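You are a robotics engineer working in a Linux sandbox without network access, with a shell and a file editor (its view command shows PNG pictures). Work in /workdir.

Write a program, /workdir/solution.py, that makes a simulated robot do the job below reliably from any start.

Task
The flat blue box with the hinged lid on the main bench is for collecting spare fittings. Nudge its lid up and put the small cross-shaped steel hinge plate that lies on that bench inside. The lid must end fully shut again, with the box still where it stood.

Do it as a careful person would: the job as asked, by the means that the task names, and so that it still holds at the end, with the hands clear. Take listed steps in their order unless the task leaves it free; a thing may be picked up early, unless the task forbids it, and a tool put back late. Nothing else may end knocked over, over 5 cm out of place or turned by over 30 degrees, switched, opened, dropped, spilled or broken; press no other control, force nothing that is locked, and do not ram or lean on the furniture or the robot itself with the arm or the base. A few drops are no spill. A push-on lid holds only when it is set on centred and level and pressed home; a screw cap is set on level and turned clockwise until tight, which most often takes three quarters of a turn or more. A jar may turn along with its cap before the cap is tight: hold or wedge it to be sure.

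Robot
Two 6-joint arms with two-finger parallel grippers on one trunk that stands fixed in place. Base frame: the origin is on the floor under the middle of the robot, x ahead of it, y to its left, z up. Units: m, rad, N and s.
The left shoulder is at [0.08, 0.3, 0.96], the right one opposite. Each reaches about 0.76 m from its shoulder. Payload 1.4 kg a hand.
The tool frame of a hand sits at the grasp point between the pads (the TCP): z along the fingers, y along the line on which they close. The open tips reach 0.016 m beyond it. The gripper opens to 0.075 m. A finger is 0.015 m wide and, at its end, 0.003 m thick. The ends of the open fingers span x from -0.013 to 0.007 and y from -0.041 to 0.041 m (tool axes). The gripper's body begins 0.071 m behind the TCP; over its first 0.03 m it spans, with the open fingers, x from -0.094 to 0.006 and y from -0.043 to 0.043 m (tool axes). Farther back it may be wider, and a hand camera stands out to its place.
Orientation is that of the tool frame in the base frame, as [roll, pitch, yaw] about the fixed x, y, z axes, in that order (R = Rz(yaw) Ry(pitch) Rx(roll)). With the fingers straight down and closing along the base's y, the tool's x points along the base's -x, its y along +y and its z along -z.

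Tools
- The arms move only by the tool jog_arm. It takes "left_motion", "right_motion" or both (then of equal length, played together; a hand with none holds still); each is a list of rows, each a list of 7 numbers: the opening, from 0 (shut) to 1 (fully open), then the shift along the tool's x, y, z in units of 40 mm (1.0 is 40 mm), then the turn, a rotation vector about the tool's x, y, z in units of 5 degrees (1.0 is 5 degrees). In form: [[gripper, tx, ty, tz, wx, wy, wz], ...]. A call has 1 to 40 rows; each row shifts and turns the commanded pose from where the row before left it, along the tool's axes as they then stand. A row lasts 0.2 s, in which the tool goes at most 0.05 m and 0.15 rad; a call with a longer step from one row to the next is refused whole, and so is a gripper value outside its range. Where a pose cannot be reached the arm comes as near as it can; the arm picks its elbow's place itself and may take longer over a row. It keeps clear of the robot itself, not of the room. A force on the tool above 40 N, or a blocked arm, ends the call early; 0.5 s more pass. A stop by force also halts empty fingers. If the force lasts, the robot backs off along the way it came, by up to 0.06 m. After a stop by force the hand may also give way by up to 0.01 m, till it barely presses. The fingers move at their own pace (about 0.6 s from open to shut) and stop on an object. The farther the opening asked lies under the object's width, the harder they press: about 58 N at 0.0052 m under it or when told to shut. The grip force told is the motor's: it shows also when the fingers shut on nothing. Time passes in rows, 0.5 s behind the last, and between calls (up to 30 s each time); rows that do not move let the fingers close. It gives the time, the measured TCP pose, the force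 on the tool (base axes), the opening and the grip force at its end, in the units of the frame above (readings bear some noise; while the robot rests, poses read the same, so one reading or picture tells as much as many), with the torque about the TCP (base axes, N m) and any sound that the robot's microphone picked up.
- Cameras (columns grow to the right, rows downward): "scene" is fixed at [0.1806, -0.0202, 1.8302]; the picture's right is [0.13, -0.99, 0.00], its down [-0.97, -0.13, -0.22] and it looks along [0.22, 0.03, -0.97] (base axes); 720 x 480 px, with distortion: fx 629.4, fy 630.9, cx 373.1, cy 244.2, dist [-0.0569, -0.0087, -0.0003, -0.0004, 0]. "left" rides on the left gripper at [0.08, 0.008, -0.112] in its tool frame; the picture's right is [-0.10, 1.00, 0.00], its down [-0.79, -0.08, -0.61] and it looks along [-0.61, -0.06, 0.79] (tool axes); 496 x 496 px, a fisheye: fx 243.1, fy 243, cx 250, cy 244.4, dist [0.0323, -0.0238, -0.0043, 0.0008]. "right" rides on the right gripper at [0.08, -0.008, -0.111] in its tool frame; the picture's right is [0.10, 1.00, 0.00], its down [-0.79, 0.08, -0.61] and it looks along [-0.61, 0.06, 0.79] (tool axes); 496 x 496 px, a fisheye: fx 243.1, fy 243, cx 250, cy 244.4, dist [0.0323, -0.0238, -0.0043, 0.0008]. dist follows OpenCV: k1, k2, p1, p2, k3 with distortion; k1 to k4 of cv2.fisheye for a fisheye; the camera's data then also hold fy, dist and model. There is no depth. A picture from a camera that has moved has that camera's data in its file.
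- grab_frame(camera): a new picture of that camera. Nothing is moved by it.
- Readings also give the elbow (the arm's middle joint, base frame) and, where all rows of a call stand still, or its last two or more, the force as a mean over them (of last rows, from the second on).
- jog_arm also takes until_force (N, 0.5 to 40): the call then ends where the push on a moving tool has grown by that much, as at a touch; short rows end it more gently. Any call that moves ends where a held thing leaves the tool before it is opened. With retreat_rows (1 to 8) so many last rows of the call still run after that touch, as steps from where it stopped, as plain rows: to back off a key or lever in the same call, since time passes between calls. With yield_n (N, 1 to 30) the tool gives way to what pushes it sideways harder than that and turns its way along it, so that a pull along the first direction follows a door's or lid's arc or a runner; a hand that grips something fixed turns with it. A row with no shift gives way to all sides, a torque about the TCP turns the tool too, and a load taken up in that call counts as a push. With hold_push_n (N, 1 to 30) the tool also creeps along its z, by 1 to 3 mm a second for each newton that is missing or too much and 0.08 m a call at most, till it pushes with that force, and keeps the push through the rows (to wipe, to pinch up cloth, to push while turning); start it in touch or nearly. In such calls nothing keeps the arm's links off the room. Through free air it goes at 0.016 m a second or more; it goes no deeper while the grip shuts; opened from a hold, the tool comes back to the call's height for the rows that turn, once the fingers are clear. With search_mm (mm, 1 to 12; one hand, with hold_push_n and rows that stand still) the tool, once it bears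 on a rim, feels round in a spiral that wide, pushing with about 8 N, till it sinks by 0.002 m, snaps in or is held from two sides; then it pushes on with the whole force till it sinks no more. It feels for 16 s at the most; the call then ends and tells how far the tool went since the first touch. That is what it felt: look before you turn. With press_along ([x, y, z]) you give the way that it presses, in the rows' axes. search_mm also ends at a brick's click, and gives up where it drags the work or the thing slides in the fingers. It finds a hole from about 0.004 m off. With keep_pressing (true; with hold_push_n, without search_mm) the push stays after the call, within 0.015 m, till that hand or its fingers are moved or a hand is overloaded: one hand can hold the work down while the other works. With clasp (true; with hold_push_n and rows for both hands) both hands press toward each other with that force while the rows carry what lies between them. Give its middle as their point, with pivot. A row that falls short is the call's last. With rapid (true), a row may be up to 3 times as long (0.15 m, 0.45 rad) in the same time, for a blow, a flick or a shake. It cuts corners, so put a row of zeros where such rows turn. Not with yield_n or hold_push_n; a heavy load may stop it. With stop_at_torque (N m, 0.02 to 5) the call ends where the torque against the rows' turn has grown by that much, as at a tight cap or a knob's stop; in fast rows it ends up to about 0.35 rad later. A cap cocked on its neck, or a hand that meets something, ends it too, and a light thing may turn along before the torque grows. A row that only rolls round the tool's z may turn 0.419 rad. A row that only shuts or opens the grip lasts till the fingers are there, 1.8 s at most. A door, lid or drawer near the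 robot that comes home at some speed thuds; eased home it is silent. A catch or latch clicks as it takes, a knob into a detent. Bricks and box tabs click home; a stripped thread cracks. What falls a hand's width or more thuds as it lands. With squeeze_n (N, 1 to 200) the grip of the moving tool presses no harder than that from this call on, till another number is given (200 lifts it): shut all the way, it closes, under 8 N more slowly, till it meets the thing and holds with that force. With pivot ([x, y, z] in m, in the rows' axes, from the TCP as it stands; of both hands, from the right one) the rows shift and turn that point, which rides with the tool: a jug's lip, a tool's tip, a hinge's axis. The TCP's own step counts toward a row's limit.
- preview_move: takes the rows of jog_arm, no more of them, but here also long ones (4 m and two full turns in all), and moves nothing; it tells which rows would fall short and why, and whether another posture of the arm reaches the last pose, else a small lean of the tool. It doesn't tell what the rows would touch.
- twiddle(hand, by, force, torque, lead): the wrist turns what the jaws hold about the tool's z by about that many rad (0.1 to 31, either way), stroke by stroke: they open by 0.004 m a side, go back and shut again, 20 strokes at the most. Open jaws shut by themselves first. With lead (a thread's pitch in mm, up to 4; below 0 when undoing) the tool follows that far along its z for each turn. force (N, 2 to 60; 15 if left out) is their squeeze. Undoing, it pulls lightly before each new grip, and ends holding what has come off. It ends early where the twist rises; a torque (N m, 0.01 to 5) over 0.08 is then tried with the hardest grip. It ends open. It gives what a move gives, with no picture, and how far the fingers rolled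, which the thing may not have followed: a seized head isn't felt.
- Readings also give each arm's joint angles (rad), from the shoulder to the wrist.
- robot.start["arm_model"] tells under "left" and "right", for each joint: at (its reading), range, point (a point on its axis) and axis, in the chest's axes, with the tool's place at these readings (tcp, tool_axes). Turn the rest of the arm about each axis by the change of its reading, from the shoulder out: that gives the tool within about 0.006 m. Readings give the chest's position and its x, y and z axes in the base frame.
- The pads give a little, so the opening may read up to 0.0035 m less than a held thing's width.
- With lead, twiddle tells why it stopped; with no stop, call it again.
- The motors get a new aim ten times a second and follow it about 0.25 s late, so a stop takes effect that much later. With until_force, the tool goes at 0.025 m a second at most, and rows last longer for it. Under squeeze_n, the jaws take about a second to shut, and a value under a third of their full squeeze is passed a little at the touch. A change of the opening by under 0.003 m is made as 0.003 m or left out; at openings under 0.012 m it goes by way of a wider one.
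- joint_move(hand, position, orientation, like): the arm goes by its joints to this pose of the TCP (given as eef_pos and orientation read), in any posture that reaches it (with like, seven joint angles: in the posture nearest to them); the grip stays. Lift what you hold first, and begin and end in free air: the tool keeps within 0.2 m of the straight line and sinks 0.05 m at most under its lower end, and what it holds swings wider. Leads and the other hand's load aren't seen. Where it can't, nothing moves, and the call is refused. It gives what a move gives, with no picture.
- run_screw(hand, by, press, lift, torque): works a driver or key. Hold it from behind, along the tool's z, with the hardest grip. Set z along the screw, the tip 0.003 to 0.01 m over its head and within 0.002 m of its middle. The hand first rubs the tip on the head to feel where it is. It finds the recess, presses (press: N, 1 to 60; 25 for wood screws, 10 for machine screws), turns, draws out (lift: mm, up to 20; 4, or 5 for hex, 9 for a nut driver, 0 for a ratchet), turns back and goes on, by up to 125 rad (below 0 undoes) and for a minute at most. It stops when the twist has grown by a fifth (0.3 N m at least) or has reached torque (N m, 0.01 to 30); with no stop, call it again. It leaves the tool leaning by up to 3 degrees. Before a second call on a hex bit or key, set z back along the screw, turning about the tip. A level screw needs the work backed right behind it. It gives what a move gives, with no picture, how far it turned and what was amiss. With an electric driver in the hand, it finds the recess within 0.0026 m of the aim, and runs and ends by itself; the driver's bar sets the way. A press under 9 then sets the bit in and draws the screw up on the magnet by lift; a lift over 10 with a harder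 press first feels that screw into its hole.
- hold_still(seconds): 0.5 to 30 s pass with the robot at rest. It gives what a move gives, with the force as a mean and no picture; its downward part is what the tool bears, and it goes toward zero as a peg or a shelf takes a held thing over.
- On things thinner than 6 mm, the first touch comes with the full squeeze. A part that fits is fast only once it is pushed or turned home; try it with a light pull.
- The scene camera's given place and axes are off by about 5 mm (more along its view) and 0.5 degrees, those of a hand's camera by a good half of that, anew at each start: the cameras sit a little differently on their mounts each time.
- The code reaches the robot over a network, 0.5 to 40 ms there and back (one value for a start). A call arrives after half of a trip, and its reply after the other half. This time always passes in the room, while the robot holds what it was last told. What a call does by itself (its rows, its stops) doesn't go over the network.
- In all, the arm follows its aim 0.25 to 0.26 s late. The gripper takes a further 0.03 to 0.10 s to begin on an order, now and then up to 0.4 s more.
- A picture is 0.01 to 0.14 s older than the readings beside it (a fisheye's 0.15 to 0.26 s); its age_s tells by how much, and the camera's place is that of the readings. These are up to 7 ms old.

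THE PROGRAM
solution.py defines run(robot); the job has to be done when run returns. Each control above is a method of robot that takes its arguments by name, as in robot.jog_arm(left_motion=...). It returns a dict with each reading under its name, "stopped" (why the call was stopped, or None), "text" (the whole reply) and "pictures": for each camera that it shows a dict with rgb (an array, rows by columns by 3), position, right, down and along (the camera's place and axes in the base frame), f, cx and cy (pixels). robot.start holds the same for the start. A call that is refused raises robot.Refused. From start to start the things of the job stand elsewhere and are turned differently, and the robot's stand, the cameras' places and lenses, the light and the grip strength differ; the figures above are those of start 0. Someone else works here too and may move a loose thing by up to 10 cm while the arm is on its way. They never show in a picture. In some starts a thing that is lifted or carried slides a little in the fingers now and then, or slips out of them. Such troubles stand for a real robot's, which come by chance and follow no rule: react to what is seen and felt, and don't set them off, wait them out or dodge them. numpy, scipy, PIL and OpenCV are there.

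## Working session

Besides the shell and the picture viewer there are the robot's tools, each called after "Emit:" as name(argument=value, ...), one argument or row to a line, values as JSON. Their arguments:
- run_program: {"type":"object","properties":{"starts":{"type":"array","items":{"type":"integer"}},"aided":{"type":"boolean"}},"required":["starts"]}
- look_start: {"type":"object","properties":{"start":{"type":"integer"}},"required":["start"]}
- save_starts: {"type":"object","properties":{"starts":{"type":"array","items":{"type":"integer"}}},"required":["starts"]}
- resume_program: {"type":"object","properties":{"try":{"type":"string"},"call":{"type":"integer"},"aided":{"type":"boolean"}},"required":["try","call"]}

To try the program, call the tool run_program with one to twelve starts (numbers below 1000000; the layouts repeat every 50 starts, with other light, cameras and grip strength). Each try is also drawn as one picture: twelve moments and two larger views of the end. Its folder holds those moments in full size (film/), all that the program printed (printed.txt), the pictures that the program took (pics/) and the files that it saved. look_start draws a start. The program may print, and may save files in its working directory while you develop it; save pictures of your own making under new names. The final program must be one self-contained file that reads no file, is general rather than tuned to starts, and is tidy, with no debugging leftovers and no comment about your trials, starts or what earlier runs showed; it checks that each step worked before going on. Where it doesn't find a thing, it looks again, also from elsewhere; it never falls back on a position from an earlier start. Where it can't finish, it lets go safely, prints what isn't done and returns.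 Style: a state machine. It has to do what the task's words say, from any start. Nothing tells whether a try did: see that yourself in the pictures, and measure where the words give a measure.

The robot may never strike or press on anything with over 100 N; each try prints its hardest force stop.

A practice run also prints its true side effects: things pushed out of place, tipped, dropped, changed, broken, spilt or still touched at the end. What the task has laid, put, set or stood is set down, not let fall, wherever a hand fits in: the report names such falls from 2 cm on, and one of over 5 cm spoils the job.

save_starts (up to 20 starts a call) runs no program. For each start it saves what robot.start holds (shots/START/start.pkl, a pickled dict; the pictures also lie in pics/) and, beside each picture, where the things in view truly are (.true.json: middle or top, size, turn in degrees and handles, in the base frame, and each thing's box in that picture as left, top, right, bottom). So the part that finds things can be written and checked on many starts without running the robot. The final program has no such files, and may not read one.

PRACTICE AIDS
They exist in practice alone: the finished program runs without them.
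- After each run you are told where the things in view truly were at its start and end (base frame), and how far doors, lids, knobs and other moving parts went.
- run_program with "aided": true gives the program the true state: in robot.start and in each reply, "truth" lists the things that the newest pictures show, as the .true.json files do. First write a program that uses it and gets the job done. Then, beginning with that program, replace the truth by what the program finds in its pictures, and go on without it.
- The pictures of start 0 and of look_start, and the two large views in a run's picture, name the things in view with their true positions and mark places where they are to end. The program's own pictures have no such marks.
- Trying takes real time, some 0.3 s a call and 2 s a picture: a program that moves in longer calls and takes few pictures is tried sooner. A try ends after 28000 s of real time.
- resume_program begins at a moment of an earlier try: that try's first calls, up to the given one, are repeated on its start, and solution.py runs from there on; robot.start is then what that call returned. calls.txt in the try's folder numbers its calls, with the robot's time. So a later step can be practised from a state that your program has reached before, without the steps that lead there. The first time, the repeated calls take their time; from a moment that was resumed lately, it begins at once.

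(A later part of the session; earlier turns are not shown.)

```bash
cd /workdir; cat src/e_arms.py src/a_head.py src/c_box.py
```

```text
# ---------------------------------------------------------------- moving the arms

@dataclass(frozen=True)
class Aim:
    """Where a hand's fingertips are to be, how far apart, and the force with which they press."""
    tip: np.ndarray
    axes: np.ndarray
    width: float = 0.0
    force: np.ndarray = field(default_factory=lambda: np.zeros(3))
    contact: np.ndarray = field(default_factory=lambda: np.zeros(3))     # tool axes, from the tip

    @property
    def tcp(self):
        return self.tip - self.axes @ TIP

    @property
    def back(self):
        """The way to draw off: midway between straight up and back along the fingers."""
        return unit(UP - self.axes[:, 2])

    def moved(self, shift, **changes):
        return replace(self, tip=self.tip + shift, **changes)

    def backed(self, distance):
        return self.moved(distance * self.back)

    def toward(self, other, share):
        return replace(other, tip=self.tip + share * (other.tip - self.tip),
                       axes=self.axes @ turn(share * turn_vector(self.axes.T @ other.axes)),
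                       width=self.width + share * (other.width - self.width),
                       force=self.force + share * (other.force - self.force))


def leaning(heading, tilt, roll=0.0):
    """Tool axes with the fingers tilted from straight down toward a heading; unrolled, the camera is underneath."""
    return rot_z(heading) @ rot_y(-tilt) @ rot_z(roll) @ FINGERS_DOWN


class Arm:
    """One arm: what it was told, what it reads, and where its hand truly is."""

    def __init__(self, name, reply):
        self.name, self.side = name, SIDES[name]
        self.error = np.zeros(6)        # true pose less read pose, as last seen by the hand's camera
        self.bias = np.zeros(6)         # added to the joints against sag and friction
        self.mount = None
        self.read(reply)
        self.stand()
        self.aim = Aim(self.tip, self.axes, self.width)

    def read(self, reply):
        self.read_tcp = np.array(reply[self.name + "_eef_pos"])
        self.read_axes = Rotation.from_euler("xyz", reply[self.name + "_orientation"]).as_matrix()
        self.q = np.delete(reply[self.name + "_joint angles"], 2)
        self.width = reply[self.name + "_gripper_width"]
        self.push = -np.array(reply[self.name + "_ft_force"])

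    def stand(self):
        """After a stop the command is where the arm stands."""
        self.command = (self.read_tcp, self.read_axes)

    def forget_error(self):
        self.error, self.bias = np.zeros(6), np.zeros(6)
        self.aim = Aim(self.tip, self.axes, self.aim.width)

    @property
    def axes(self):
        return turn(self.error[3:]) @ self.read_axes

    @property
    def tip(self):
        return self.read_tcp + self.error[:3] + self.axes @ TIP

    @property
    def contact(self):
        return self.tip + self.axes @ self.aim.contact

    def joints(self, aim):
        """The joint readings at which the hand truly is at the aim."""
        q, _ = inverse(self.side, aim.tcp - self.error[:3], turn(-self.error[3:]) @ aim.axes)
        return np.clip(q, JOINT_LOW, JOINT_HIGH)

    def lag(self):
        """By how much the joints trail the aim."""
        return self.joints(self.aim) - self.q

    def catch_up(self):
        self.bias = np.clip(self.bias + self.lag(), -0.06, 0.06)

    def pose_at(self, q):
        """The pose to command for these joint angles, kept within their range and short of a straight arm."""
        low = JOINT_LOW + [0, 0, 0.15 + LEAST_BEND, 0, 0, 0]
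        return forward(self.side, np.clip(q, low + 0.005, JOINT_HIGH - 0.005))[:2]

    def command_for(self, aim):
        """The joints are springs: they are sent beyond the aim by as much as its force needs."""
        q = self.joints(aim)
        wrench = np.r_[aim.force, np.cross(aim.axes @ (TIP + aim.contact), aim.force)]
        return self.pose_at(q + self.bias + jacobian(self.side, q).T @ wrench / STIFFNESS)

    def steps_to(self, pose):
        return max(np.linalg.norm(pose[0] - self.command[0]) / 0.04,
                   np.linalg.norm(turn_vector(self.command[1].T @ pose[1])) / 0.13)

    def rows_to(self, pose, width, count):
        tcp, axes = self.command
        shift, spin = (pose[0] - tcp) / count, turn_vector(axes.T @ pose[1]) / count
        opening = min(max(width / FULL_OPENING, 0.0), 1.0)
        self.command = pose
        return [np.r_[opening, (axes @ turn(i * spin)).T @ shift / 0.04, np.degrees(spin) / 5].tolist()
                for i in range(count)]


class Rig:
    """The robot, moved by aims."""

    def __init__(self, robot):
        self.robot = robot
        self.arms = self.left, self.right = [Arm(name, robot.start) for name in SIDES]
        self.clicked = False
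        for arm in self.arms:
            self.hand_camera(arm, robot.start["pictures"][arm.name])

    def other(self, arm):
        return self.right if arm is self.left else self.left

    def call(self, name, **arguments):
        reply = getattr(self.robot, name)(**arguments)
        self.clicked |= any("heard" in line and "click" in line for line in reply["text"].splitlines())
        for arm in self.arms:
            arm.read(reply)
            if reply["stopped"]:
                arm.stand()
        return reply["stopped"]

    def play(self, tracks, **options):
        """Runs through lists of (pose, width), one for each moving arm, in step. Tells why it was stopped."""
        rows = {arm: [] for arm in tracks}
        for points in zip(*tracks.values()):
            count = int(max(arm.steps_to(pose) for arm, (pose, _) in zip(tracks, points))) + 1
            for arm, (pose, width) in zip(tracks, points):
                rows[arm] += arm.rows_to(pose, width, count)
        for first in range(0, len(rows[next(iter(rows))]), 40):
            motions = {arm.name + "_motion": rows[arm][first:first + 40] for arm in rows}
            stopped = self.call("jog_arm", **motions, **options)
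            if stopped:
                return stopped
        return None

    def follow(self, ways, **options):
        """Takes each hand through its list of aims."""
        tracks = {arm: [(arm.command_for(aim), aim.width) for aim in way] for arm, way in ways.items()}
        for arm, way in ways.items():
            arm.aim = way[-1]
        return self.play(tracks, **options)

    def move(self, aims, rows=1, **options):
        """Takes each hand straight to its aim, in this many rows at least."""
        rows = max(rows, *[int(np.linalg.norm(aim.tip - arm.aim.tip) / 0.012) + 1 for arm, aim in aims.items()])
        return self.follow({arm: [arm.aim.toward(aim, (i + 1) / rows) for i in range(rows)]
                            for arm, aim in aims.items()}, **options)

    def settle(self, aims, tolerance=0.0015, rows=1, tries=6):
        """Like move, and corrects till the readings agree with the aims."""
        for _ in range(tries):
            stopped = self.move(aims, rows)
            if stopped:
                raise Trouble(f"a hand was stopped ({stopped})")
            rows, off = 1, {}
            for arm, aim in aims.items():
                miss = jacobian(arm.side, arm.q) @ arm.lag()
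                if np.linalg.norm(miss[:3]) > tolerance or np.linalg.norm(miss[3:]) > 9 * tolerance:
                    arm.catch_up()
                    off[arm] = aim
            aims = off
            if not aims:
                break

    def rejoin(self, arm):
        """Sends an arm that has strayed from its command back to it, in the usual posture."""
        tcp, axes = arm.command
        self.call("joint_move", hand=arm.name, position=tcp.tolist(),
                  orientation=Rotation.from_matrix(axes).as_euler("xyz").tolist(),
                  like=np.insert(arm.joints(arm.aim), 2, 0.0).tolist())

    def scene_camera(self):
        camera = Camera(self.robot.grab_frame(camera="scene")["pictures"]["scene"])
        for arm in self.arms:
            camera.hide_balls(*arm_balls(arm.side, arm.q, arm.width))
        return camera

    def hand_camera(self, arm, picture=None):
        camera = Camera(picture or self.robot.grab_frame(camera=arm.name)["pictures"][arm.name])
        if arm.mount is None and arm.width > 0.03:
            arm.mount = find_mount(camera, arm.read_tcp, arm.read_axes, arm.width)
        if arm.mount is not None:
            camera.position = camera.position + arm.read_axes @ arm.mount
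        solids = [camera.local(solid @ arm.read_axes.T + arm.read_tcp) for solid in gripper_solids(arm.width)[:-1]]
        camera.hidden = grow(camera.mask(solids), 6) | (camera.rgb.max(2) < 8)
        return camera


class Pinch:
    """A fingertip of each hand, pressed on the box's two short walls. The walls are too smooth to give a hold."""

    def __init__(self, rig, box, aims):
        self.rig, self.box, self.aims = rig, box, aims
        self.lead = {arm: np.zeros(3) for arm in aims}

    @property
    def spacing(self):
        return np.linalg.norm(self.rig.left.contact - self.rig.right.contact)

    def squeeze(self, force, rows=2):
        """Presses with this force, and steers the fingertips back to their places along the walls."""
        if self.rig.move({arm: aim.moved(self.lead[arm], force=-force * (outward(self.box, arm) + 0.09 * UP))
                          for arm, aim in self.aims.items()}, rows):
            raise Trouble("the hands were stopped at the seam")
        along = self.box.axes[:, 1]
        for arm, aim in self.aims.items():
            self.lead[arm] += 0.8 * along * (along @ (aim.tip + aim.axes @ aim.contact - arm.contact))

    def seat(self, force):
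        """Slides the fingertips down the lid's skirt till they catch on the base's rim."""
        for share in (1 / 3, 2 / 3, 1):
            self.squeeze(share * force)
        for _ in range(9):
            sliding = [arm for arm in self.aims if arm.push[2] > -6.5 and arm.contact[2] > BENCH + 0.035]
            if not sliding:
                break
            for arm in sliding:
                self.lead[arm] -= 0.007 * UP
            self.squeeze(force, 4)

    def wedge(self, forces):
        """Presses harder and harder, with little weight on the rim, till the fingertips sink in. Then eases off."""
        for force in forces:
            before = self.spacing
            for arm in self.aims:
                self.lead[arm] += np.clip(0.0025 * (-arm.push[2] - 2), -0.005, 0.01) * UP
            self.squeeze(force)
            if before - self.spacing > 0.0025:
                break
        for share in (0.7, 0.4, 0.1):
            for arm in self.aims:
                self.lead[arm][2] *= 0.6
            self.squeeze(share * force)


"""Put the hinge plate into the blue box and shut the box again where it stood."""
from contextlib import suppress
from copy import copy
from dataclasses import dataclass, field, replace
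from functools import lru_cache
from itertools import chain

import cv2
import numpy as np
from scipy.ndimage import gaussian_filter1d, map_coordinates
from scipy.spatial.transform import Rotation

BENCH = 0.88                                # height of the bench top
AHEAD, LEFT, UP = np.eye(3)
TIP = np.array([0.0, 0.0, 0.016])           # middle of the fingertips, from the TCP
FULL_OPENING = 0.075


class Trouble(Exception):
    """A step did not work."""


# ---------------------------------------------------------------- geometry

def unit(v):
    v = np.asarray(v, float)
    return v / (np.linalg.norm(v, axis=-1, keepdims=True) + 1e-12)


def wrap(angle, period=2 * np.pi):
    return (angle + period / 2) % period - period / 2


def turn(vector):
    return Rotation.from_rotvec(vector).as_matrix()


def turn_vector(matrix):
    return Rotation.from_matrix(matrix).as_rotvec()


def rot_x(a):
    c, s = np.cos(a), np.sin(a)
    return np.array([[1, 0, 0], [0, c, -s], [0, s, c]])


def rot_y(a):
    c, s = np.cos(a), np.sin(a)
    return np.array([[c, 0, s], [0, 1, 0], [-s, 0, c]])


def rot_z(a):
    c, s = np.cos(a), np.sin(a)
    return np.array([[c, -s, 0], [s, c, 0], [0, 0, 1]])


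def frame(z, x):
    """Axes with this z, and with x as near to the given one as can be."""
    z = unit(z)
    x = unit(x - z * (x @ z))
    return np.c_[x, np.cross(z, x), z]


def corners(*spans):
    return np.array(np.meshgrid(*spans)).reshape(3, -1).T


def linearise(function, x, step=1e-4):
    value = function(x)
    return value, np.array([(function(x + step * e) - value) / step for e in np.eye(len(x))]).T


@dataclass(frozen=True)
class Place:
    """Where a thing stands on the bench."""
    x: float
    y: float
    yaw: float

    @property
    def centre(self):
        return np.array([self.x, self.y, BENCH])

    @property
    def axes(self):
        return rot_z(self.yaw)

    def world(self, points):
        return np.asarray(points, float) @ self.axes.T + self.centre

    def local(self, points):
        return (np.asarray(points, float) - self.centre) @ self.axes

    def distance(self, other):
        return float(np.hypot(other.x - self.x, other.y - self.y))

    def turn_to(self, other):
        return wrap(other.yaw - self.yaw)

    def toward(self, other, share):
        return Place(self.x + share * (other.x - self.x), self.y + share * (other.y - self.y),
                     self.yaw + share * self.turn_to(other))


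# ---------------------------------------------------------------- the shapes of box and plate
# Box axes: u along the hinge, v toward the lid's tab, w up; the origin is under its middle.

HALF_LENGTH, HALF_WIDTH, SEAM, LID_TOP, FLOOR = 0.1046, 0.0685, 0.0431, 0.0731, 0.004
HINGE = np.array([0.0, -0.071, 0.044])
AJAR, WIDE_OPEN = np.radians([2.6, 105.0])      # the lid resting on its catch, and on its stop


def box_ring(height, inset, count=9):
    radius = 0.0237 - 0.023 * inset
    arc = np.linspace(0, np.pi / 2, count)
    quarter = np.c_[HALF_LENGTH - inset - radius + radius * np.cos(arc),
                    HALF_WIDTH - inset - radius + radius * np.sin(arc), np.full(count, height)]
    return np.vstack([quarter, quarter[::-1] * [-1, 1, 1], quarter * [-1, -1, 1], quarter[::-1] * [1, -1, 1]])


def box_bar(start, end, v, w):
    arc = np.linspace(0, 2 * np.pi, 10, endpoint=False)
    return np.vstack([np.c_[np.full(10, u), v + 0.003 * np.cos(arc), w + 0.003 * np.sin(arc)] for u in (start, end)])


def with_lid(points, angle):
    """Where points of the shut lid are when it stands open by this angle."""
    return (np.asarray(points, float) - HINGE) @ rot_x(angle).T + HINGE


BASE_SOLIDS = [np.vstack([box_ring(*r) for r in ((0, 0.008), (0.003, 0.0068), (0.008, 0.0059), (0.0426, 0.0006))]),
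               box_bar(0.039, 0.0785, *HINGE[1:]), box_bar(-0.0785, -0.039, *HINGE[1:])]
LID_SOLIDS = [np.vstack([box_ring(*r) for r in ((0.0436, 0.0005), (0.0673, 0.0022), (0.0691, 0.0028),
                                                (0.0716, 0.0101), (LID_TOP, 0.0381))]),
              box_bar(-0.0345, 0.0345, 0.0722, 0.05)]


def box_solids(lid_angle):
    return BASE_SOLIDS + [with_lid(solid, lid_angle) for solid in LID_SOLIDS]


def seam_line():
    """Points on the seam between base and lid where it lies bare, and its direction there."""
    ring = box_ring(SEAM, 0.0005, 5)
    points = np.vstack([np.linspace(a, b, int(np.linalg.norm(a - b) / 0.008) + 1, endpoint=False)
                        for a, b in zip(ring, np.roll(ring, -1, 0))])
    along = unit(np.roll(points, -1, 0) - np.roll(points, 1, 0))
    u, v = abs(points[:, 0]), points[:, 1]
    covered = (v > 0.06) & (u < 0.04) | (v < -0.06) & (abs(u - 0.06) < 0.025)
    return points[~covered], along[~covered]


SEAM_POINTS, SEAM_DIRECTIONS = seam_line()

# The plate is a thin wing along its x, crossed by a thick bar.
WING, BAR = np.array([0.025, 0.009, 0.002]), np.array([0.007, 0.018, 0.009])       # half sizes and heights
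PLATE_MIDDLE = BAR[2] / 2
PLATE_SOLIDS = [corners([-x, x], [-y, y], [0, z]) for x, y, z in (WING, BAR)]
# The bar's ends mirror the bench, so they don't count toward the grey patch that a picture shows.
PLATE_GREY = [PLATE_SOLIDS[0], corners([-BAR[0], BAR[0]], [-BAR[1], BAR[1]], [BAR[2] - 0.001, BAR[2]]),
              corners([-BAR[0], BAR[0]], [-WING[1], WING[1]], [0, BAR[2]])]
```

```bash
cd /workdir; cat dev/sm.py; cat dev/x2.py; cat dev/bld.sh; ls runs | tail -14
```

```text
import sys,glob,re
for d in sorted(glob.glob('/workdir/runs/%s*'%sys.argv[1])):
    T=open(d+'/full.txt').read().split('\n');print('==',d[14:])
    for l in T:
        if l.startswith('     ') or re.match(r'  (sight|platefit)|see_plate|TROUBLE|    \d+ heard: $',l) or not l: continue
        if l.startswith('see_box ->') and len(sys.argv)<3: continue
        print(l.replace(' -> see_box','').replace('tilt 0 ','')[:140])
DRAW=False
STATES='see_box see_plate put_plate_back move_box_aside bring_box unlatch raise_lid pick_plate put_plate lower_lid press_lid return_box'.split()
for n in STATES: after(Job,n,lambda j,r,n=n:print(n,'->',r,*(('seen',fp(j.box),'lid %.0f'%np.degrees(j.room.lid_angle),'votes %.0f'%j.tab_votes) if n=='see_box' else ('plate',fp(j.plate),fc(j.carry) if r=='pick_plate' else '') if n=='see_plate' else ()),SPY.say()))
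after(Job,'sight',lambda j,f,arm:print('  sight',len(SPY.log)-1,arm.name,mm(arm.error[:3]),np.degrees(arm.error[3:]).round(1),'m%d/%d+%d'%(f.matches,len(f.edge_rays),len(f.seam_rays))))
after(BoxFit,'gap_height',lambda f,h:print('  gap',h and round(h*1e3,1),SPY.lid()))
_pi=PlateFit.__init__
def _pinit(f,*a):
    _pi(f,*a);cam=f.camera;im=cv2.resize(cam.rgb[...,::-1].copy(),None,fx=2,fy=2,interpolation=cv2.INTER_CUBIC)
    for S in PLATE_GREY: cv2.drawContours(im,[c*2 for c in cv2.findContours(cam.mask([f.in_camera(S,f.x)]),cv2.RETR_LIST,cv2.CHAIN_APPROX_NONE)[0]],-1,(0,0,255),1)
    cv2.imwrite('fit%03d.png'%(len(SPY.log)-1),im);print('  platefit',len(SPY.log)-1,mm(f.guess[:3]),mm(f.x[:3]),np.degrees(f.x[3:]).round(1),'match %.2f'%f.match,'doubt',mm(getattr(f,'doubt',np.zeros(3))[:3]*10))
PlateFit.__init__=_pinit
def tr(rig,r,aims,*a,**k):
    j=JOB
    if j.way_out and j.state in TRACE:
        print('    ',len(SPY.log)-1,fp(SPY.box()),SPY.lid(),*['| %s p%s w%.0f'%(mm(j.box.local(arm.contact)),nn(arm.push@j.box.axes),arm.width*1e3) for arm in aims])
after(Rig,'move',tr)
TRACE=('raise_lid','lower_lid','unlatch','press_lid')
_st=Job.step
def _step(j,state):
    j.state=state;return _st(j,state)
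Job.step=_step

def fc(c): return 's%.2f %s sk%.0f t%.0f>%.0f'%(c.score,c.grasp.arm.name[0],np.degrees(c.grasp.skew),np.degrees(c.grasp.tilt),np.degrees(np.arccos(-c.put.axes[2,2])))
after(Job,'touch_down',lambda j,m,arm,aim,f:print('  touch',len(SPY.log)-1,mm(m),'push',nn(arm.push),'w%.0f'%(arm.width*1e3)))
_ps=plan_slide
def plan_slide(arms,start,end):
    e,b=_ps(arms,start,end);print('  slide',fp(start),'->',fp(e),*['%s%s t%.0f'%(a.name[0],mm(s[:2]),np.degrees(np.arccos(-x[2,2]))) for a,(s,x) in b.items()]);return e,b
CAP=850
_st2=Job.step
def _step2(j,state):
    if SPY.t>CAP: print('CAPPED');return None
    return _st2(j,state)
Job.step=_step2
#!/bin/bash
cd /workdir; if [ -z "$1" ]; then cat src/[a-g]_*.py > solution.py; else cat src/[a-g]_*.py dev/z_dev.py dev/$1 > solution.py; fi
066_start72
066_start9
067_start0
067_start13
067_start17
067_start2
067_start26
067_start30
067_start322
067_start34
067_start372
067_start45
067_start49
067_start9
```

```bash
cd /workdir; python dev/sm.py 067_start30 | cut -c1-220 | head -120; ls runs/067_start30
```

```text
== 067_start30
  touch 20 [4 -3 4] push [-5 2 -6] w36
  touch 31 [-0 1 1] push [9 -5 -6] w36
pick_plate -> put_plate #35 t38 true (527 -262 -201.2) lid -0.0 plate [0.639, 0.01, 0.893] t1
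  touch 51 [-2 1 1] push [4 -1 -4] w15
put_plate #55 t60 true (527 -262 -201.2) lid -0.0 plate [0.518, 0.222, 0.884] t0
  slide (530 -262 159.5) -> (513 0 159.5) r[0 0] t30
bring_box #73 t85 true (519 -5 -199.9) lid -0.0 plate [0.518, 0.222, 0.884] t0
  slide (519 -5 161.3) -> (513 0 125.6) l[72 -36] t36 r[-72 36] t36
bring_box #95 t112 true (517 -9 -236.5) lid -0.0 plate [0.518, 0.222, 0.884] t0
  slide (518 -9 124.1) -> (513 0 90.0) l[79 19] t36 r[-79 -19] t36
bring_box #116 t138 true (517 -8 87.1) lid -0.0 plate [0.518, 0.222, 0.884] t0
unlatch #145 t172 true (514 -10 87.7) lid 2.6 plate [0.518, 0.222, 0.884] t0
  gap 5.3 2.6
raise_lid #196 t230 true (518 -11 87.7) lid 105.0 plate [0.518, 0.222, 0.884] t0
  touch 211 [-1 -0 -1] push [6 -1 -6] w36
pick_plate -> put_plate #215 t252 true (518 -11 87.7) lid 105.0 plate [0.518, 0.222, 0.895] t1
  touch 235 [2 -1 2] push [-6 5 -4] w15
put_plate #238 t275 true (518 -11 87.7) lid 105.0 plate [0.503, -0.009, 0.888] t0
lower_lid: the right hand's camera doesn't find the box where it was
lower_lid: the right hand's camera doesn't find the box where it was
lower_lid: the right hand's camera doesn't find the box where it was
lower_lid: the right hand's camera doesn't find the box where it was
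lower_lid: the right hand's camera doesn't find the box where it was
Not done: the lid is not shut; the box is not back in its place
end #287 t345  plate [0.503, -0.009, 0.888] t0 cpu 30
calls.txt
film
film.png
fit007.png
fit011.png
fit026.png
fit200.png
fit202.png
fit247.png
fit257.png
fit267.png
fit276.png
fit285.png
full.txt
log.pkl
pics
printed.txt
solution.py
```

```bash
cd /workdir; grep -n "sight\|TROUBLE\|see_box" runs/067_start30/full.txt | cut -c1-170 | tail -50; cat dev/z_dev.py; sed -n 150,340p src/d_vision.py
```

```text
29:see_box -> see_plate seen (517 -7 87.6) lid 0 votes 193 #118 t143  plate [0.518, 0.222, 0.884] t0
31:  sight 120 left [-5 1 4] [ 0.8 -2.8 -0.4] m109/107+4
32:  sight 121 right [10 3 -12] [-2.5  3.5 -0.8] m140/135+8
33:  sight 124 left [-7 2 7] [ 0.6 -3.3 -0.4] m175/171+4
34:  sight 125 right [8 2 -12] [-2.9  3.4 -1.2] m172/166+10
53:unlatch -> see_box #145 t172 true (514 -10 87.7) lid 2.6 tilt 0 plate [0.518, 0.222, 0.884] t0
54:see_box -> see_plate seen (514 -9 88.3) lid 0 votes 193 #147 t177  plate [0.518, 0.222, 0.884] t0
56:  sight 149 right [9 -4 -16] [-3.1  3.  -0.7] m139/161+14
58:  sight 151 left [-6 4 4] [ 0.5 -3.5 -0.4] m140/126+20
59:  sight 152 right [10 7 -12] [-2.3  3.1 -0.4] m160/144+21
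60:  sight 155 left [-8 1 4] [ 0.5 -3.2 -0.7] m176/161+15
61:  sight 156 right [10 4 -12] [-2.6  2.6 -1. ] m166/154+19
100:raise_lid -> see_box #196 t230 true (518 -11 87.7) lid 105.0 tilt 0 plate [0.518, 0.222, 0.884] t0
101:see_box -> see_plate seen (518 -11 88.0) lid 105 votes 193 #198 t234  plate [0.518, 0.222, 0.884] t0
107:  sight 221 left [2 2 -1] [-1.  -0.8 -2.2] m180/182+0
108:  sight 224 left [1 -0 -1] [-0.8 -0.3 -2.8] m114/124+0
109:  sight 227 left [0 3 1] [-1.  -0.1 -2.9] m161/170+0
110:  sight 229 left [-0 -2 0] [-0.2 -0.3 -1. ] m247/271+0
112:put_plate -> see_box #238 t275 true (518 -11 87.7) lid 105.0 tilt 0 plate [0.503, -0.009, 0.888] t0
113:see_box -> see_plate seen (518 -11 88.1) lid 105 votes 193 #240 t280  plate [0.503, -0.009, 0.888] t0
115:  sight 242 left [-7 4 2] [ 0.3 -1.9 -0.9] m124/150+0
116:  sight 243 right [9 3 -14] [-2.   3.7 -0.4] m110/152+0
117:  sight 246 left [-8 4 5] [ 0.3 -2.4 -1.1] m145/214+0
118:TROUBLE in sight the right hand's camera doesn't find the box where it was #247 t288 true (518 -11 87.7) lid 105.0 tilt 0 plate [0.503, -0.009, 0.888] t0
119:TROUBLE in lower_lid the right hand's camera doesn't find the box where it was #247 t288 true (518 -11 87.7) lid 105.0 tilt 0 plate [0.503, -0.009, 0.888] t0
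121:see_box -> see_plate seen (518 -11 88.0) lid 105 votes 193 #249 t293  plate [0.503, -0.009, 0.888] t0
123:  sight 251 left [-7 9 2] [ 1.2 -2.5 -1. ] m133/155+0
124:  sight 252 right [8 3 -14] [-2.1  3.7 -0.3] m85/128+0
125:  sight 256 left [-6 5 8] [ 0.5 -2.7 -0.7] m142/219+0
126:TROUBLE in sight the right hand's camera doesn't find the box where it was #257 t301 true (518 -11 87.7) lid 105.0 tilt 0 plate [0.503, -0.009, 0.888] t0
127:TROUBLE in lower_lid the right hand's camera doesn't find the box where it was #257 t301 true (518 -11 87.7) lid 105.0 tilt 0 plate [0.503, -0.009, 0.888] t0
129:see_box -> see_plate seen (518 -11 88.1) lid 105 votes 193 #259 t306  plate [0.503, -0.009, 0.888] t0
131:  sight 261 left [-7 9 3] [ 0.7 -2.1 -0.9] m133/158+0
132:  sight 262 right [8 3 -14] [-2.   3.7 -0.3] m88/126+0
133:  sight 266 left [-6 5 6] [ 0.5 -2.3 -0.8] m126/211+0
134:TROUBLE in sight the right hand's camera doesn't find the box where it was #267 t315 true (518 -11 87.7) lid 105.0 tilt 0 plate [0.503, -0.009, 0.888] t0
135:TROUBLE in lower_lid the right hand's camera doesn't find the box where it was #267 t315 true (518 -11 87.7) lid 105.0 tilt 0 plate [0.503, -0.009, 0.888] t0
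137:see_box -> see_plate seen (518 -11 88.1) lid 105 votes 193 #269 t320  plate [0.503, -0.009, 0.888] t0
139:  sight 271 left [-7 8 3] [ 1.2 -2.6 -1.1] m131/153+0
140:  sight 272 right [8 3 -14] [-2.1  3.7 -0.3] m88/130+0
141:  sight 275 left [-7 6 5] [-0.1 -3.  -0.9] m160/241+0
142:TROUBLE in sight the right hand's camera doesn't find the box where it was #276 t327 true (518 -11 87.7) lid 105.0 tilt 0 plate [0.503, -0.009, 0.888] t0
143:TROUBLE in lower_lid the right hand's camera doesn't find the box where it was #276 t327 true (518 -11 87.7) lid 105.0 tilt 0 plate [0.503, -0.009, 0.888] t0
145:see_box -> see_plate seen (518 -11 88.0) lid 105 votes 193 #278 t332  plate [0.503, -0.009, 0.888] t0
147:  sight 280 left [-7 10 4] [ 0.8 -2.5 -0.8] m127/152+0
148:  sight 281 right [8 3 -14] [-2.1  3.6 -0.3] m86/131+0
149:  sight 284 left [-6 6 4] [-0.2 -3.3 -1.1] m164/241+0
150:TROUBLE in sight the right hand's camera doesn't find the box where it was #285 t340 true (518 -11 87.7) lid 105.0 tilt 0 plate [0.503, -0.009, 0.888] t0
151:TROUBLE in lower_lid the right hand's camera doesn't find the box where it was #285 t340 true (518 -11 87.7) lid 105.0 tilt 0 plate [0.503, -0.009, 0.888] t0
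153:see_box -> see_plate seen (518 -11 88.1) lid 105 votes 193 #287 t345  plate [0.503, -0.009, 0.888] t0


# ======== development wrapper ========
import pickle, time
np.set_printoptions(precision=4,suppress=True,linewidth=200)
class Spy:
    def __init__(s,robot):
        s.r=robot;s.start=robot.start;s.Refused=robot.Refused;s.log=[('start',{},robot.start)];s.truth=robot.start.get('truth');s.t=0
    def __getattr__(s,name):
        def f(**k):
            o=getattr(s.r,name)(**k);s.log.append((name,k,o));s.truth=o.get('truth') or s.truth;s.t=o.get('time_s',s.t)
            if o.get('stopped') or 'short' in o['text']: print('!!',len(s.log)-1,str(o['stopped'])[:100],[l[:160] for l in o['text'].split('\n') if 'short' in l])
            for l in o['text'].split('\n'):
                if 'heard' in l: print('   ',len(s.log)-1,l[:60])
            return o
        return f
    def thing(s,n): return next((x for x in s.truth or [] if x['name']==n and 'centre' in x),None)
    def box(s):
        B,L=s.thing('lunch box'),s.thing('lunch box lid')
        if not B or not L: return None
        d=np.array(L['pivot'])-B['centre'];y=np.arctan2(-d[1],-d[0])-np.pi/2;ax=L['axis'];y2=np.arctan2(ax[1],ax[0])
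        return Place(*B['centre'][:2],y+wrap(y2-y,np.pi))
    def lid(s): return (s.thing('lunch box lid') or {}).get('now')
    def say(s):
        b=s.box();P=s.thing('hinge plate')
        return '#%d t%.0f '%(len(s.log)-1,s.t)+('' if b is None else 'true %s lid %s tilt %s'%(fp(b),s.lid(),s.thing('lunch box')['tilt']))+('' if P is None else ' plate %s t%s'%(P['centre'],P['tilt']))
def fp(b): return 'None' if b is None else '(%.0f %.0f %.1f)'%(b.x*1e3,b.y*1e3,np.degrees(b.yaw))
def mm(v): return '['+' '.join('%.0f'%x for x in np.asarray(v)*1e3)+']'
def nn(v): return '['+' '.join('%.0f'%x for x in np.asarray(v))+']'
def drawfit(fit,name):
    cam=fit.camera;im=cv2.resize(cam.rgb[...,::-1].copy(),None,fx=2,fy=2,interpolation=cv2.INTER_CUBIC)
    for S in fit.solids:
        cv2.drawContours(im,[c*2 for c in cv2.findContours(cam.mask([fit.in_camera(S,fit.x)]),cv2.RETR_LIST,cv2.CHAIN_APPROX_NONE)[0]],-1,(0,0,255),1)
    for R,c in((fit.edge_rays,(0,255,0)),(fit.seam_rays,(0,255,255))):
        for p in cam.pixels(R) if len(R) else []: cv2.circle(im,tuple(((p+.5)*2).astype(int)),1,c,-1)
    cv2.drawContours(im,[c*2 for c in cv2.findContours(cam.hidden,cv2.RETR_LIST,cv2.CHAIN_APPROX_NONE)[0]],-1,(255,0,255),1)
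    cv2.imwrite(name,im)
SPY=None;JOB=None;DRAW=False
def after(cls,name,fn):
    old=getattr(cls,name)
    def new(self,*a,**k):
        try: r=old(self,*a,**k)
        except Trouble as e: print('TROUBLE in',name,e,SPY.say());raise
        fn(self,r,*a,**k);return r
    setattr(cls,name,new)
_ji=Job.__init__
def _init(self,robot):
    global JOB;JOB=self;_ji(self,robot)
Job.__init__=_init
_bi=BoxFit.__init__
def _binit(self,*a,**k):
    _bi(self,*a,**k)
    if self.camera.fisheye and (DRAW or not self.sound) or not self.camera.fisheye and self.lid_angle and DRAW: drawfit(self,'fit%03d.png'%(len(SPY.log)-1))
BoxFit.__init__=_binit
_run=run
def run(robot):
    global SPY;SPY=Spy(robot);t=time.process_time()
    resume_fix(SPY)
    try: main(SPY)
    finally: pickle.dump(SPY.log,open('log.pkl','wb'));print('end',SPY.say(),'cpu %.0f'%(time.process_time()-t))
def main(robot): _run(robot)
def resume_fix(robot):
    "a resumed run has no start pictures"
    if 'left' not in robot.start.get('pictures',{}):
        robot.start=dict(robot.start);P={}
        for h in SIDES: P[h]=robot.grab_frame(camera=h)['pictures'][h]
        robot.start['pictures']=P
import builtins
_out=[]
def print(*a,**k):
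    _out.append(' '.join(map(str,a)))
_run2=run
def run(robot):
    try: _run2(robot)
    finally:
        open('full.txt','w').write('\n'.join(_out))
        builtins.print(' / '.join(l[:70] for l in _out if l.split(':')[0] in TRIES or l.startswith(('!!','Done','Not done','end')))[-600:])
        self.x = self.guess.copy()

    def in_camera(self, points, x):
        spin = turn(x[3:])
        position = self.pivot + x[:3] + spin @ (self.camera.position - self.pivot)
        return (self.thing.world(points) - position) @ spin @ self.camera.axes

    def outside(self, solids, rays, x):
        """By how many pixels the rays pass outside the solids."""
        return np.min([angle_outside(self.in_camera(solid, x), rays) for solid in solids], 0) * self.camera.focal[0]

    def improve(self, errors, slope, weights):
        normal = slope.T @ (weights[:, None] * slope) + np.diag(self.spread ** -2)
        self.x = self.x - np.linalg.solve(
            normal, slope.T @ (weights * errors) + (self.x - self.guess) / self.spread ** 2)
        self.doubt = np.sqrt(np.linalg.inv(normal).diagonal())

    def corrected_camera(self):
        camera, spin = copy(self.camera), turn(self.x[3:])
        camera.position = self.pivot + self.x[:3] + spin @ (camera.position - self.pivot)
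        camera.axes = spin @ camera.axes
        return camera

    def place(self):
        """Where the thing stands if the camera is where it is said to be."""
        centre = self.pivot + turn(self.x[3:]).T @ (self.thing.centre - self.pivot - self.x[:3])
        return Place(centre[0], centre[1], wrap(self.thing.yaw - self.x[5]))


class BoxFit(Fit):
    """Fits the box's outline and, in a hand's picture, the dark seam under its lid."""

    def __init__(self, camera, pivot, box, lid_angle, guess, spread):
        super().__init__(camera, pivot, box, guess, spread)
        self.lid_angle, self.solids = lid_angle, box_solids(lid_angle)
        self.seam = with_lid(SEAM_POINTS, lid_angle / 2)
        near = camera.mask([self.in_camera(solid, self.x) for solid in self.solids])
        edge, self.covered = blue_outline(camera, grow(near, 10))
        self.edge_rays = camera.rays(edge)
        self.seam_index, self.seam_rays = np.zeros(0, int), np.zeros((0, 3))
        self.solve([30, 20, 14, 10, 7, 5, 4, 3, 2.5, 2])
        if camera.fisheye:
            self.drop_grazed_edges()
            for reach in (6, 3):
                if lid_angle <= AJAR:
                    self.find_seam(reach)
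                self.solve([4, 3, 2])
        self.solve([1.5, 1.5])
        errors = self.errors(self.x)
        self.matches = int((abs(errors) < 1.5).sum())
        self.sound = self.matches > max(60, 0.55 * len(errors))

    def errors(self, x):
        """How many pixels each edge point and seam point lies off the shape."""
        points, along = self.seam[self.seam_index], SEAM_DIRECTIONS[self.seam_index]
        planes = unit(np.cross(self.in_camera(points, x), self.in_camera(points + along, x)))
        return np.r_[self.outside(self.solids, self.edge_rays, x),
                     (planes * self.seam_rays).sum(1) * self.camera.focal[0]]

    def solve(self, scales):
        for scale in scales:
            errors, slope = linearise(self.errors, self.x)
            self.improve(errors, slope, (1 + (errors / scale) ** 2) ** -2 / scale ** 2)

    def pixels(self, points):
        return self.camera.pixels(self.in_camera(points, self.x))

    @property
    def eye(self):
        return self.thing.local(self.corrected_camera().position)

    @property
    def seam_facing(self):
        """How squarely the camera sees the wall at each point of the seam."""
        return (unit(self.eye - SEAM_POINTS) * np.cross(SEAM_DIRECTIONS, UP)).sum(1)

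    def drop_grazed_edges(self):
        """A wall that is seen at a grazing angle mirrors the bench, and its foot can't be made out."""
        rays = self.edge_rays
        ways = rays @ self.corrected_camera().axes.T @ self.thing.axes
        foot = self.eye - ways * (self.eye[2] / np.minimum(ways[:, 2:], -0.01))
        core = np.array([HALF_LENGTH - 0.024, HALF_WIDTH - 0.024, 0])
        facing = -((unit(foot - np.clip(foot, -core, core)) - 0.12 * UP) * ways).sum(1)
        off_lid = self.outside(self.solids[len(BASE_SOLIDS):], rays, self.x)
        on_base = self.outside(BASE_SOLIDS[:1], rays, self.x) < np.minimum(off_lid + 2, 8)
        self.edge_rays = rays[~(on_base & (abs(foot) < core + 0.045).all(1) & (facing < 0.45))]

    def find_seam(self, reach):
        """Looks for the seam's dark line within so many pixels of where the shape has it."""
        camera, light = self.camera, self.camera.rgb.astype(np.float32).mean(2)
        pixels = self.pixels(self.seam)
        up, along = (unit(self.pixels(self.seam + 0.001 * way) - pixels) for way in (UP, SEAM_DIRECTIONS))
        flank = 2.5 + np.linalg.norm(self.pixels(SEAM_POINTS) - pixels, axis=1, keepdims=True)
        offsets = np.arange(-reach, reach + 0.01, 0.25)

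        def profile(shift):
            line = pixels[:, None] + up[:, None] * (offsets + shift)[..., None]
            return np.mean([sample(light, line + k * along[:, None]) for k in range(-2, 3)], 0)

        middle = profile(0)
        darkness = (np.minimum(profile(-flank), profile(flank)) - middle) / (middle + 20)
        best = darkness.argmax(1)
        found = pixels + up * offsets[best][:, None]
        sound = ((self.seam_facing > 0.2) & (darkness.max(1) > 0.08) & (best > 0) & (best < len(offsets) - 1)
                 & (sample(camera.hidden, found) == 0) & (sample(self.covered, found + up * (flank + 1.5)) > 0))
        self.seam_index, self.seam_rays = np.nonzero(sound)[0], camera.rays(found[sound])

    def gap_height(self):
        """How high the dark band under the lid is on the tab's side, or None if that is out of sight."""
        points = SEAM_POINTS[(SEAM_POINTS[:, 1] > 0.03) & (self.seam_facing > 0.5)]
        heights = np.arange(-0.008, 0.0141, 0.0005)
        pixels = self.pixels(points[:, None] + heights[:, None] * UP).reshape(len(points), len(heights), 2)
        light = sample(self.camera.rgb[..., 2].astype(np.float32), pixels[~sample(self.camera.hidden, pixels).any(1)])
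        if len(light) < 4:
            return None
        wall = np.minimum(light[:, :5].mean(1), light[:, -5:].mean(1))
        return float(np.median(np.clip(1 - light / wall[:, None], 0, 0.5).sum(1))) * 0.001

    def tab_votes(self):
        """How many more edge points fit the shape as it is than the shape turned half round."""
        errors = [self.outside([solid * [flip, flip, 1] for solid in self.solids], self.edge_rays, self.x)
                  for flip in (1, -1)]
        return np.subtract(*np.exp(-0.5 * np.square(errors)).sum(1))


class PlateFit(Fit):
    """Fits the plate as a patch that is less yellow than the bench round it."""

    def __init__(self, camera, pivot, plate, guess, spread):
        super().__init__(camera, pivot, plate, guess, spread)
        blue, lit = blueness(camera.rgb), camera.rgb.mean(2) > 40
        self.match = 0.0
        for blur in (5, 3, 2, 1.5, 1, 1):
            near = grow(camera.mask([self.in_camera(solid, self.x) for solid in PLATE_SOLIDS]), int(6 + 2 * blur))
            rows, columns = np.nonzero((near > 0) & (camera.hidden == 0) & lit)
            if len(rows) < 400:
                return
            pixels, seen = np.c_[columns, rows][::3], blue[rows, columns][::3]
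            rays, shading = camera.rays(pixels), np.linalg.qr(np.c_[pixels, np.ones(len(pixels))])[0]

            def standard(values):
                values = values - shading @ (shading.T @ values)
                return values / (values.std() + 1e-6)

            seen = standard(np.clip(seen, *np.percentile(seen, [20, 90])))

            def errors(x):
                return standard(np.tanh(-self.outside(PLATE_GREY, rays, x) / (1.5 * blur))) - seen

            for _ in range(2):
                misfit, slope = linearise(errors, self.x)
                self.improve(misfit, slope, 1 / (1 + misfit ** 2))
        self.match = 1 - np.mean(errors(self.x) ** 2) / 2


BENCH_LOW, BENCH_HIGH = (0.25, -0.5), (0.85, 0.55)            # the part of the room that is searched


def find_blue_patch(camera):
    """The middle of the largest very blue patch over the bench and the way of its long side, or None."""
    plan = PlanView(camera, BENCH + 0.05, BENCH_LOW, BENCH_HIGH, 0.002)
    blue = np.where(plan.seen & (plan.rgb.mean(2) > 25), blueness(plan.rgb), -9).astype(np.float32)
    peak = cv2.erode(blue, np.ones((15, 15))).max()
    usual = np.median(blue[blue > -9])
    if peak < usual + 0.25:
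        return None
    _, labels, stats, _ = cv2.connectedComponentsWithStats((blue > 0.25 * usual + 0.75 * peak).astype(np.uint8))
    label = 1 + stats[1:, cv2.CC_STAT_AREA].argmax()
    middle, sides, angle = cv2.minAreaRect(np.argwhere(labels == label).astype(np.float32))
    return Place(*plan.position(*middle), np.radians(angle + 90 * (sides[1] > sides[0])))


def find_box(camera, expected, may_be_open):
    """The fit of the box in a picture from above, the way round that is expected; or None."""
    patch = find_blue_patch(camera)
    if not patch:
        return None
    guesses = [(replace(patch, yaw=patch.yaw + k * np.pi / 2), 0.0) for k in range(4)]
    if expected:
        guesses = [guess for guess in guesses if abs(expected.turn_to(guess[0])) < np.pi / 2]
    if may_be_open:
        base = patch.centre + 0.06 * expected.axes[:, 1]
        guesses += [(expected, WIDE_OPEN), (Place(base[0], base[1], expected.yaw), WIDE_OPEN)]
    fits = [BoxFit(camera, box.centre, box, lid_angle, np.zeros(6), [0.03, 0.03, 1e-4, 1e-4, 1e-4, 0.3])
            for box, lid_angle in guesses]
    return max((fit for fit in fits if fit.sound), key=lambda fit: fit.matches, default=None)


def plate_pattern(plan, yaw):
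    """The plate as it shows in the middle of a map, and a window that takes in a strip of bench round it."""
    eye = plan.eye - plan.points.mean((0, 1))
```

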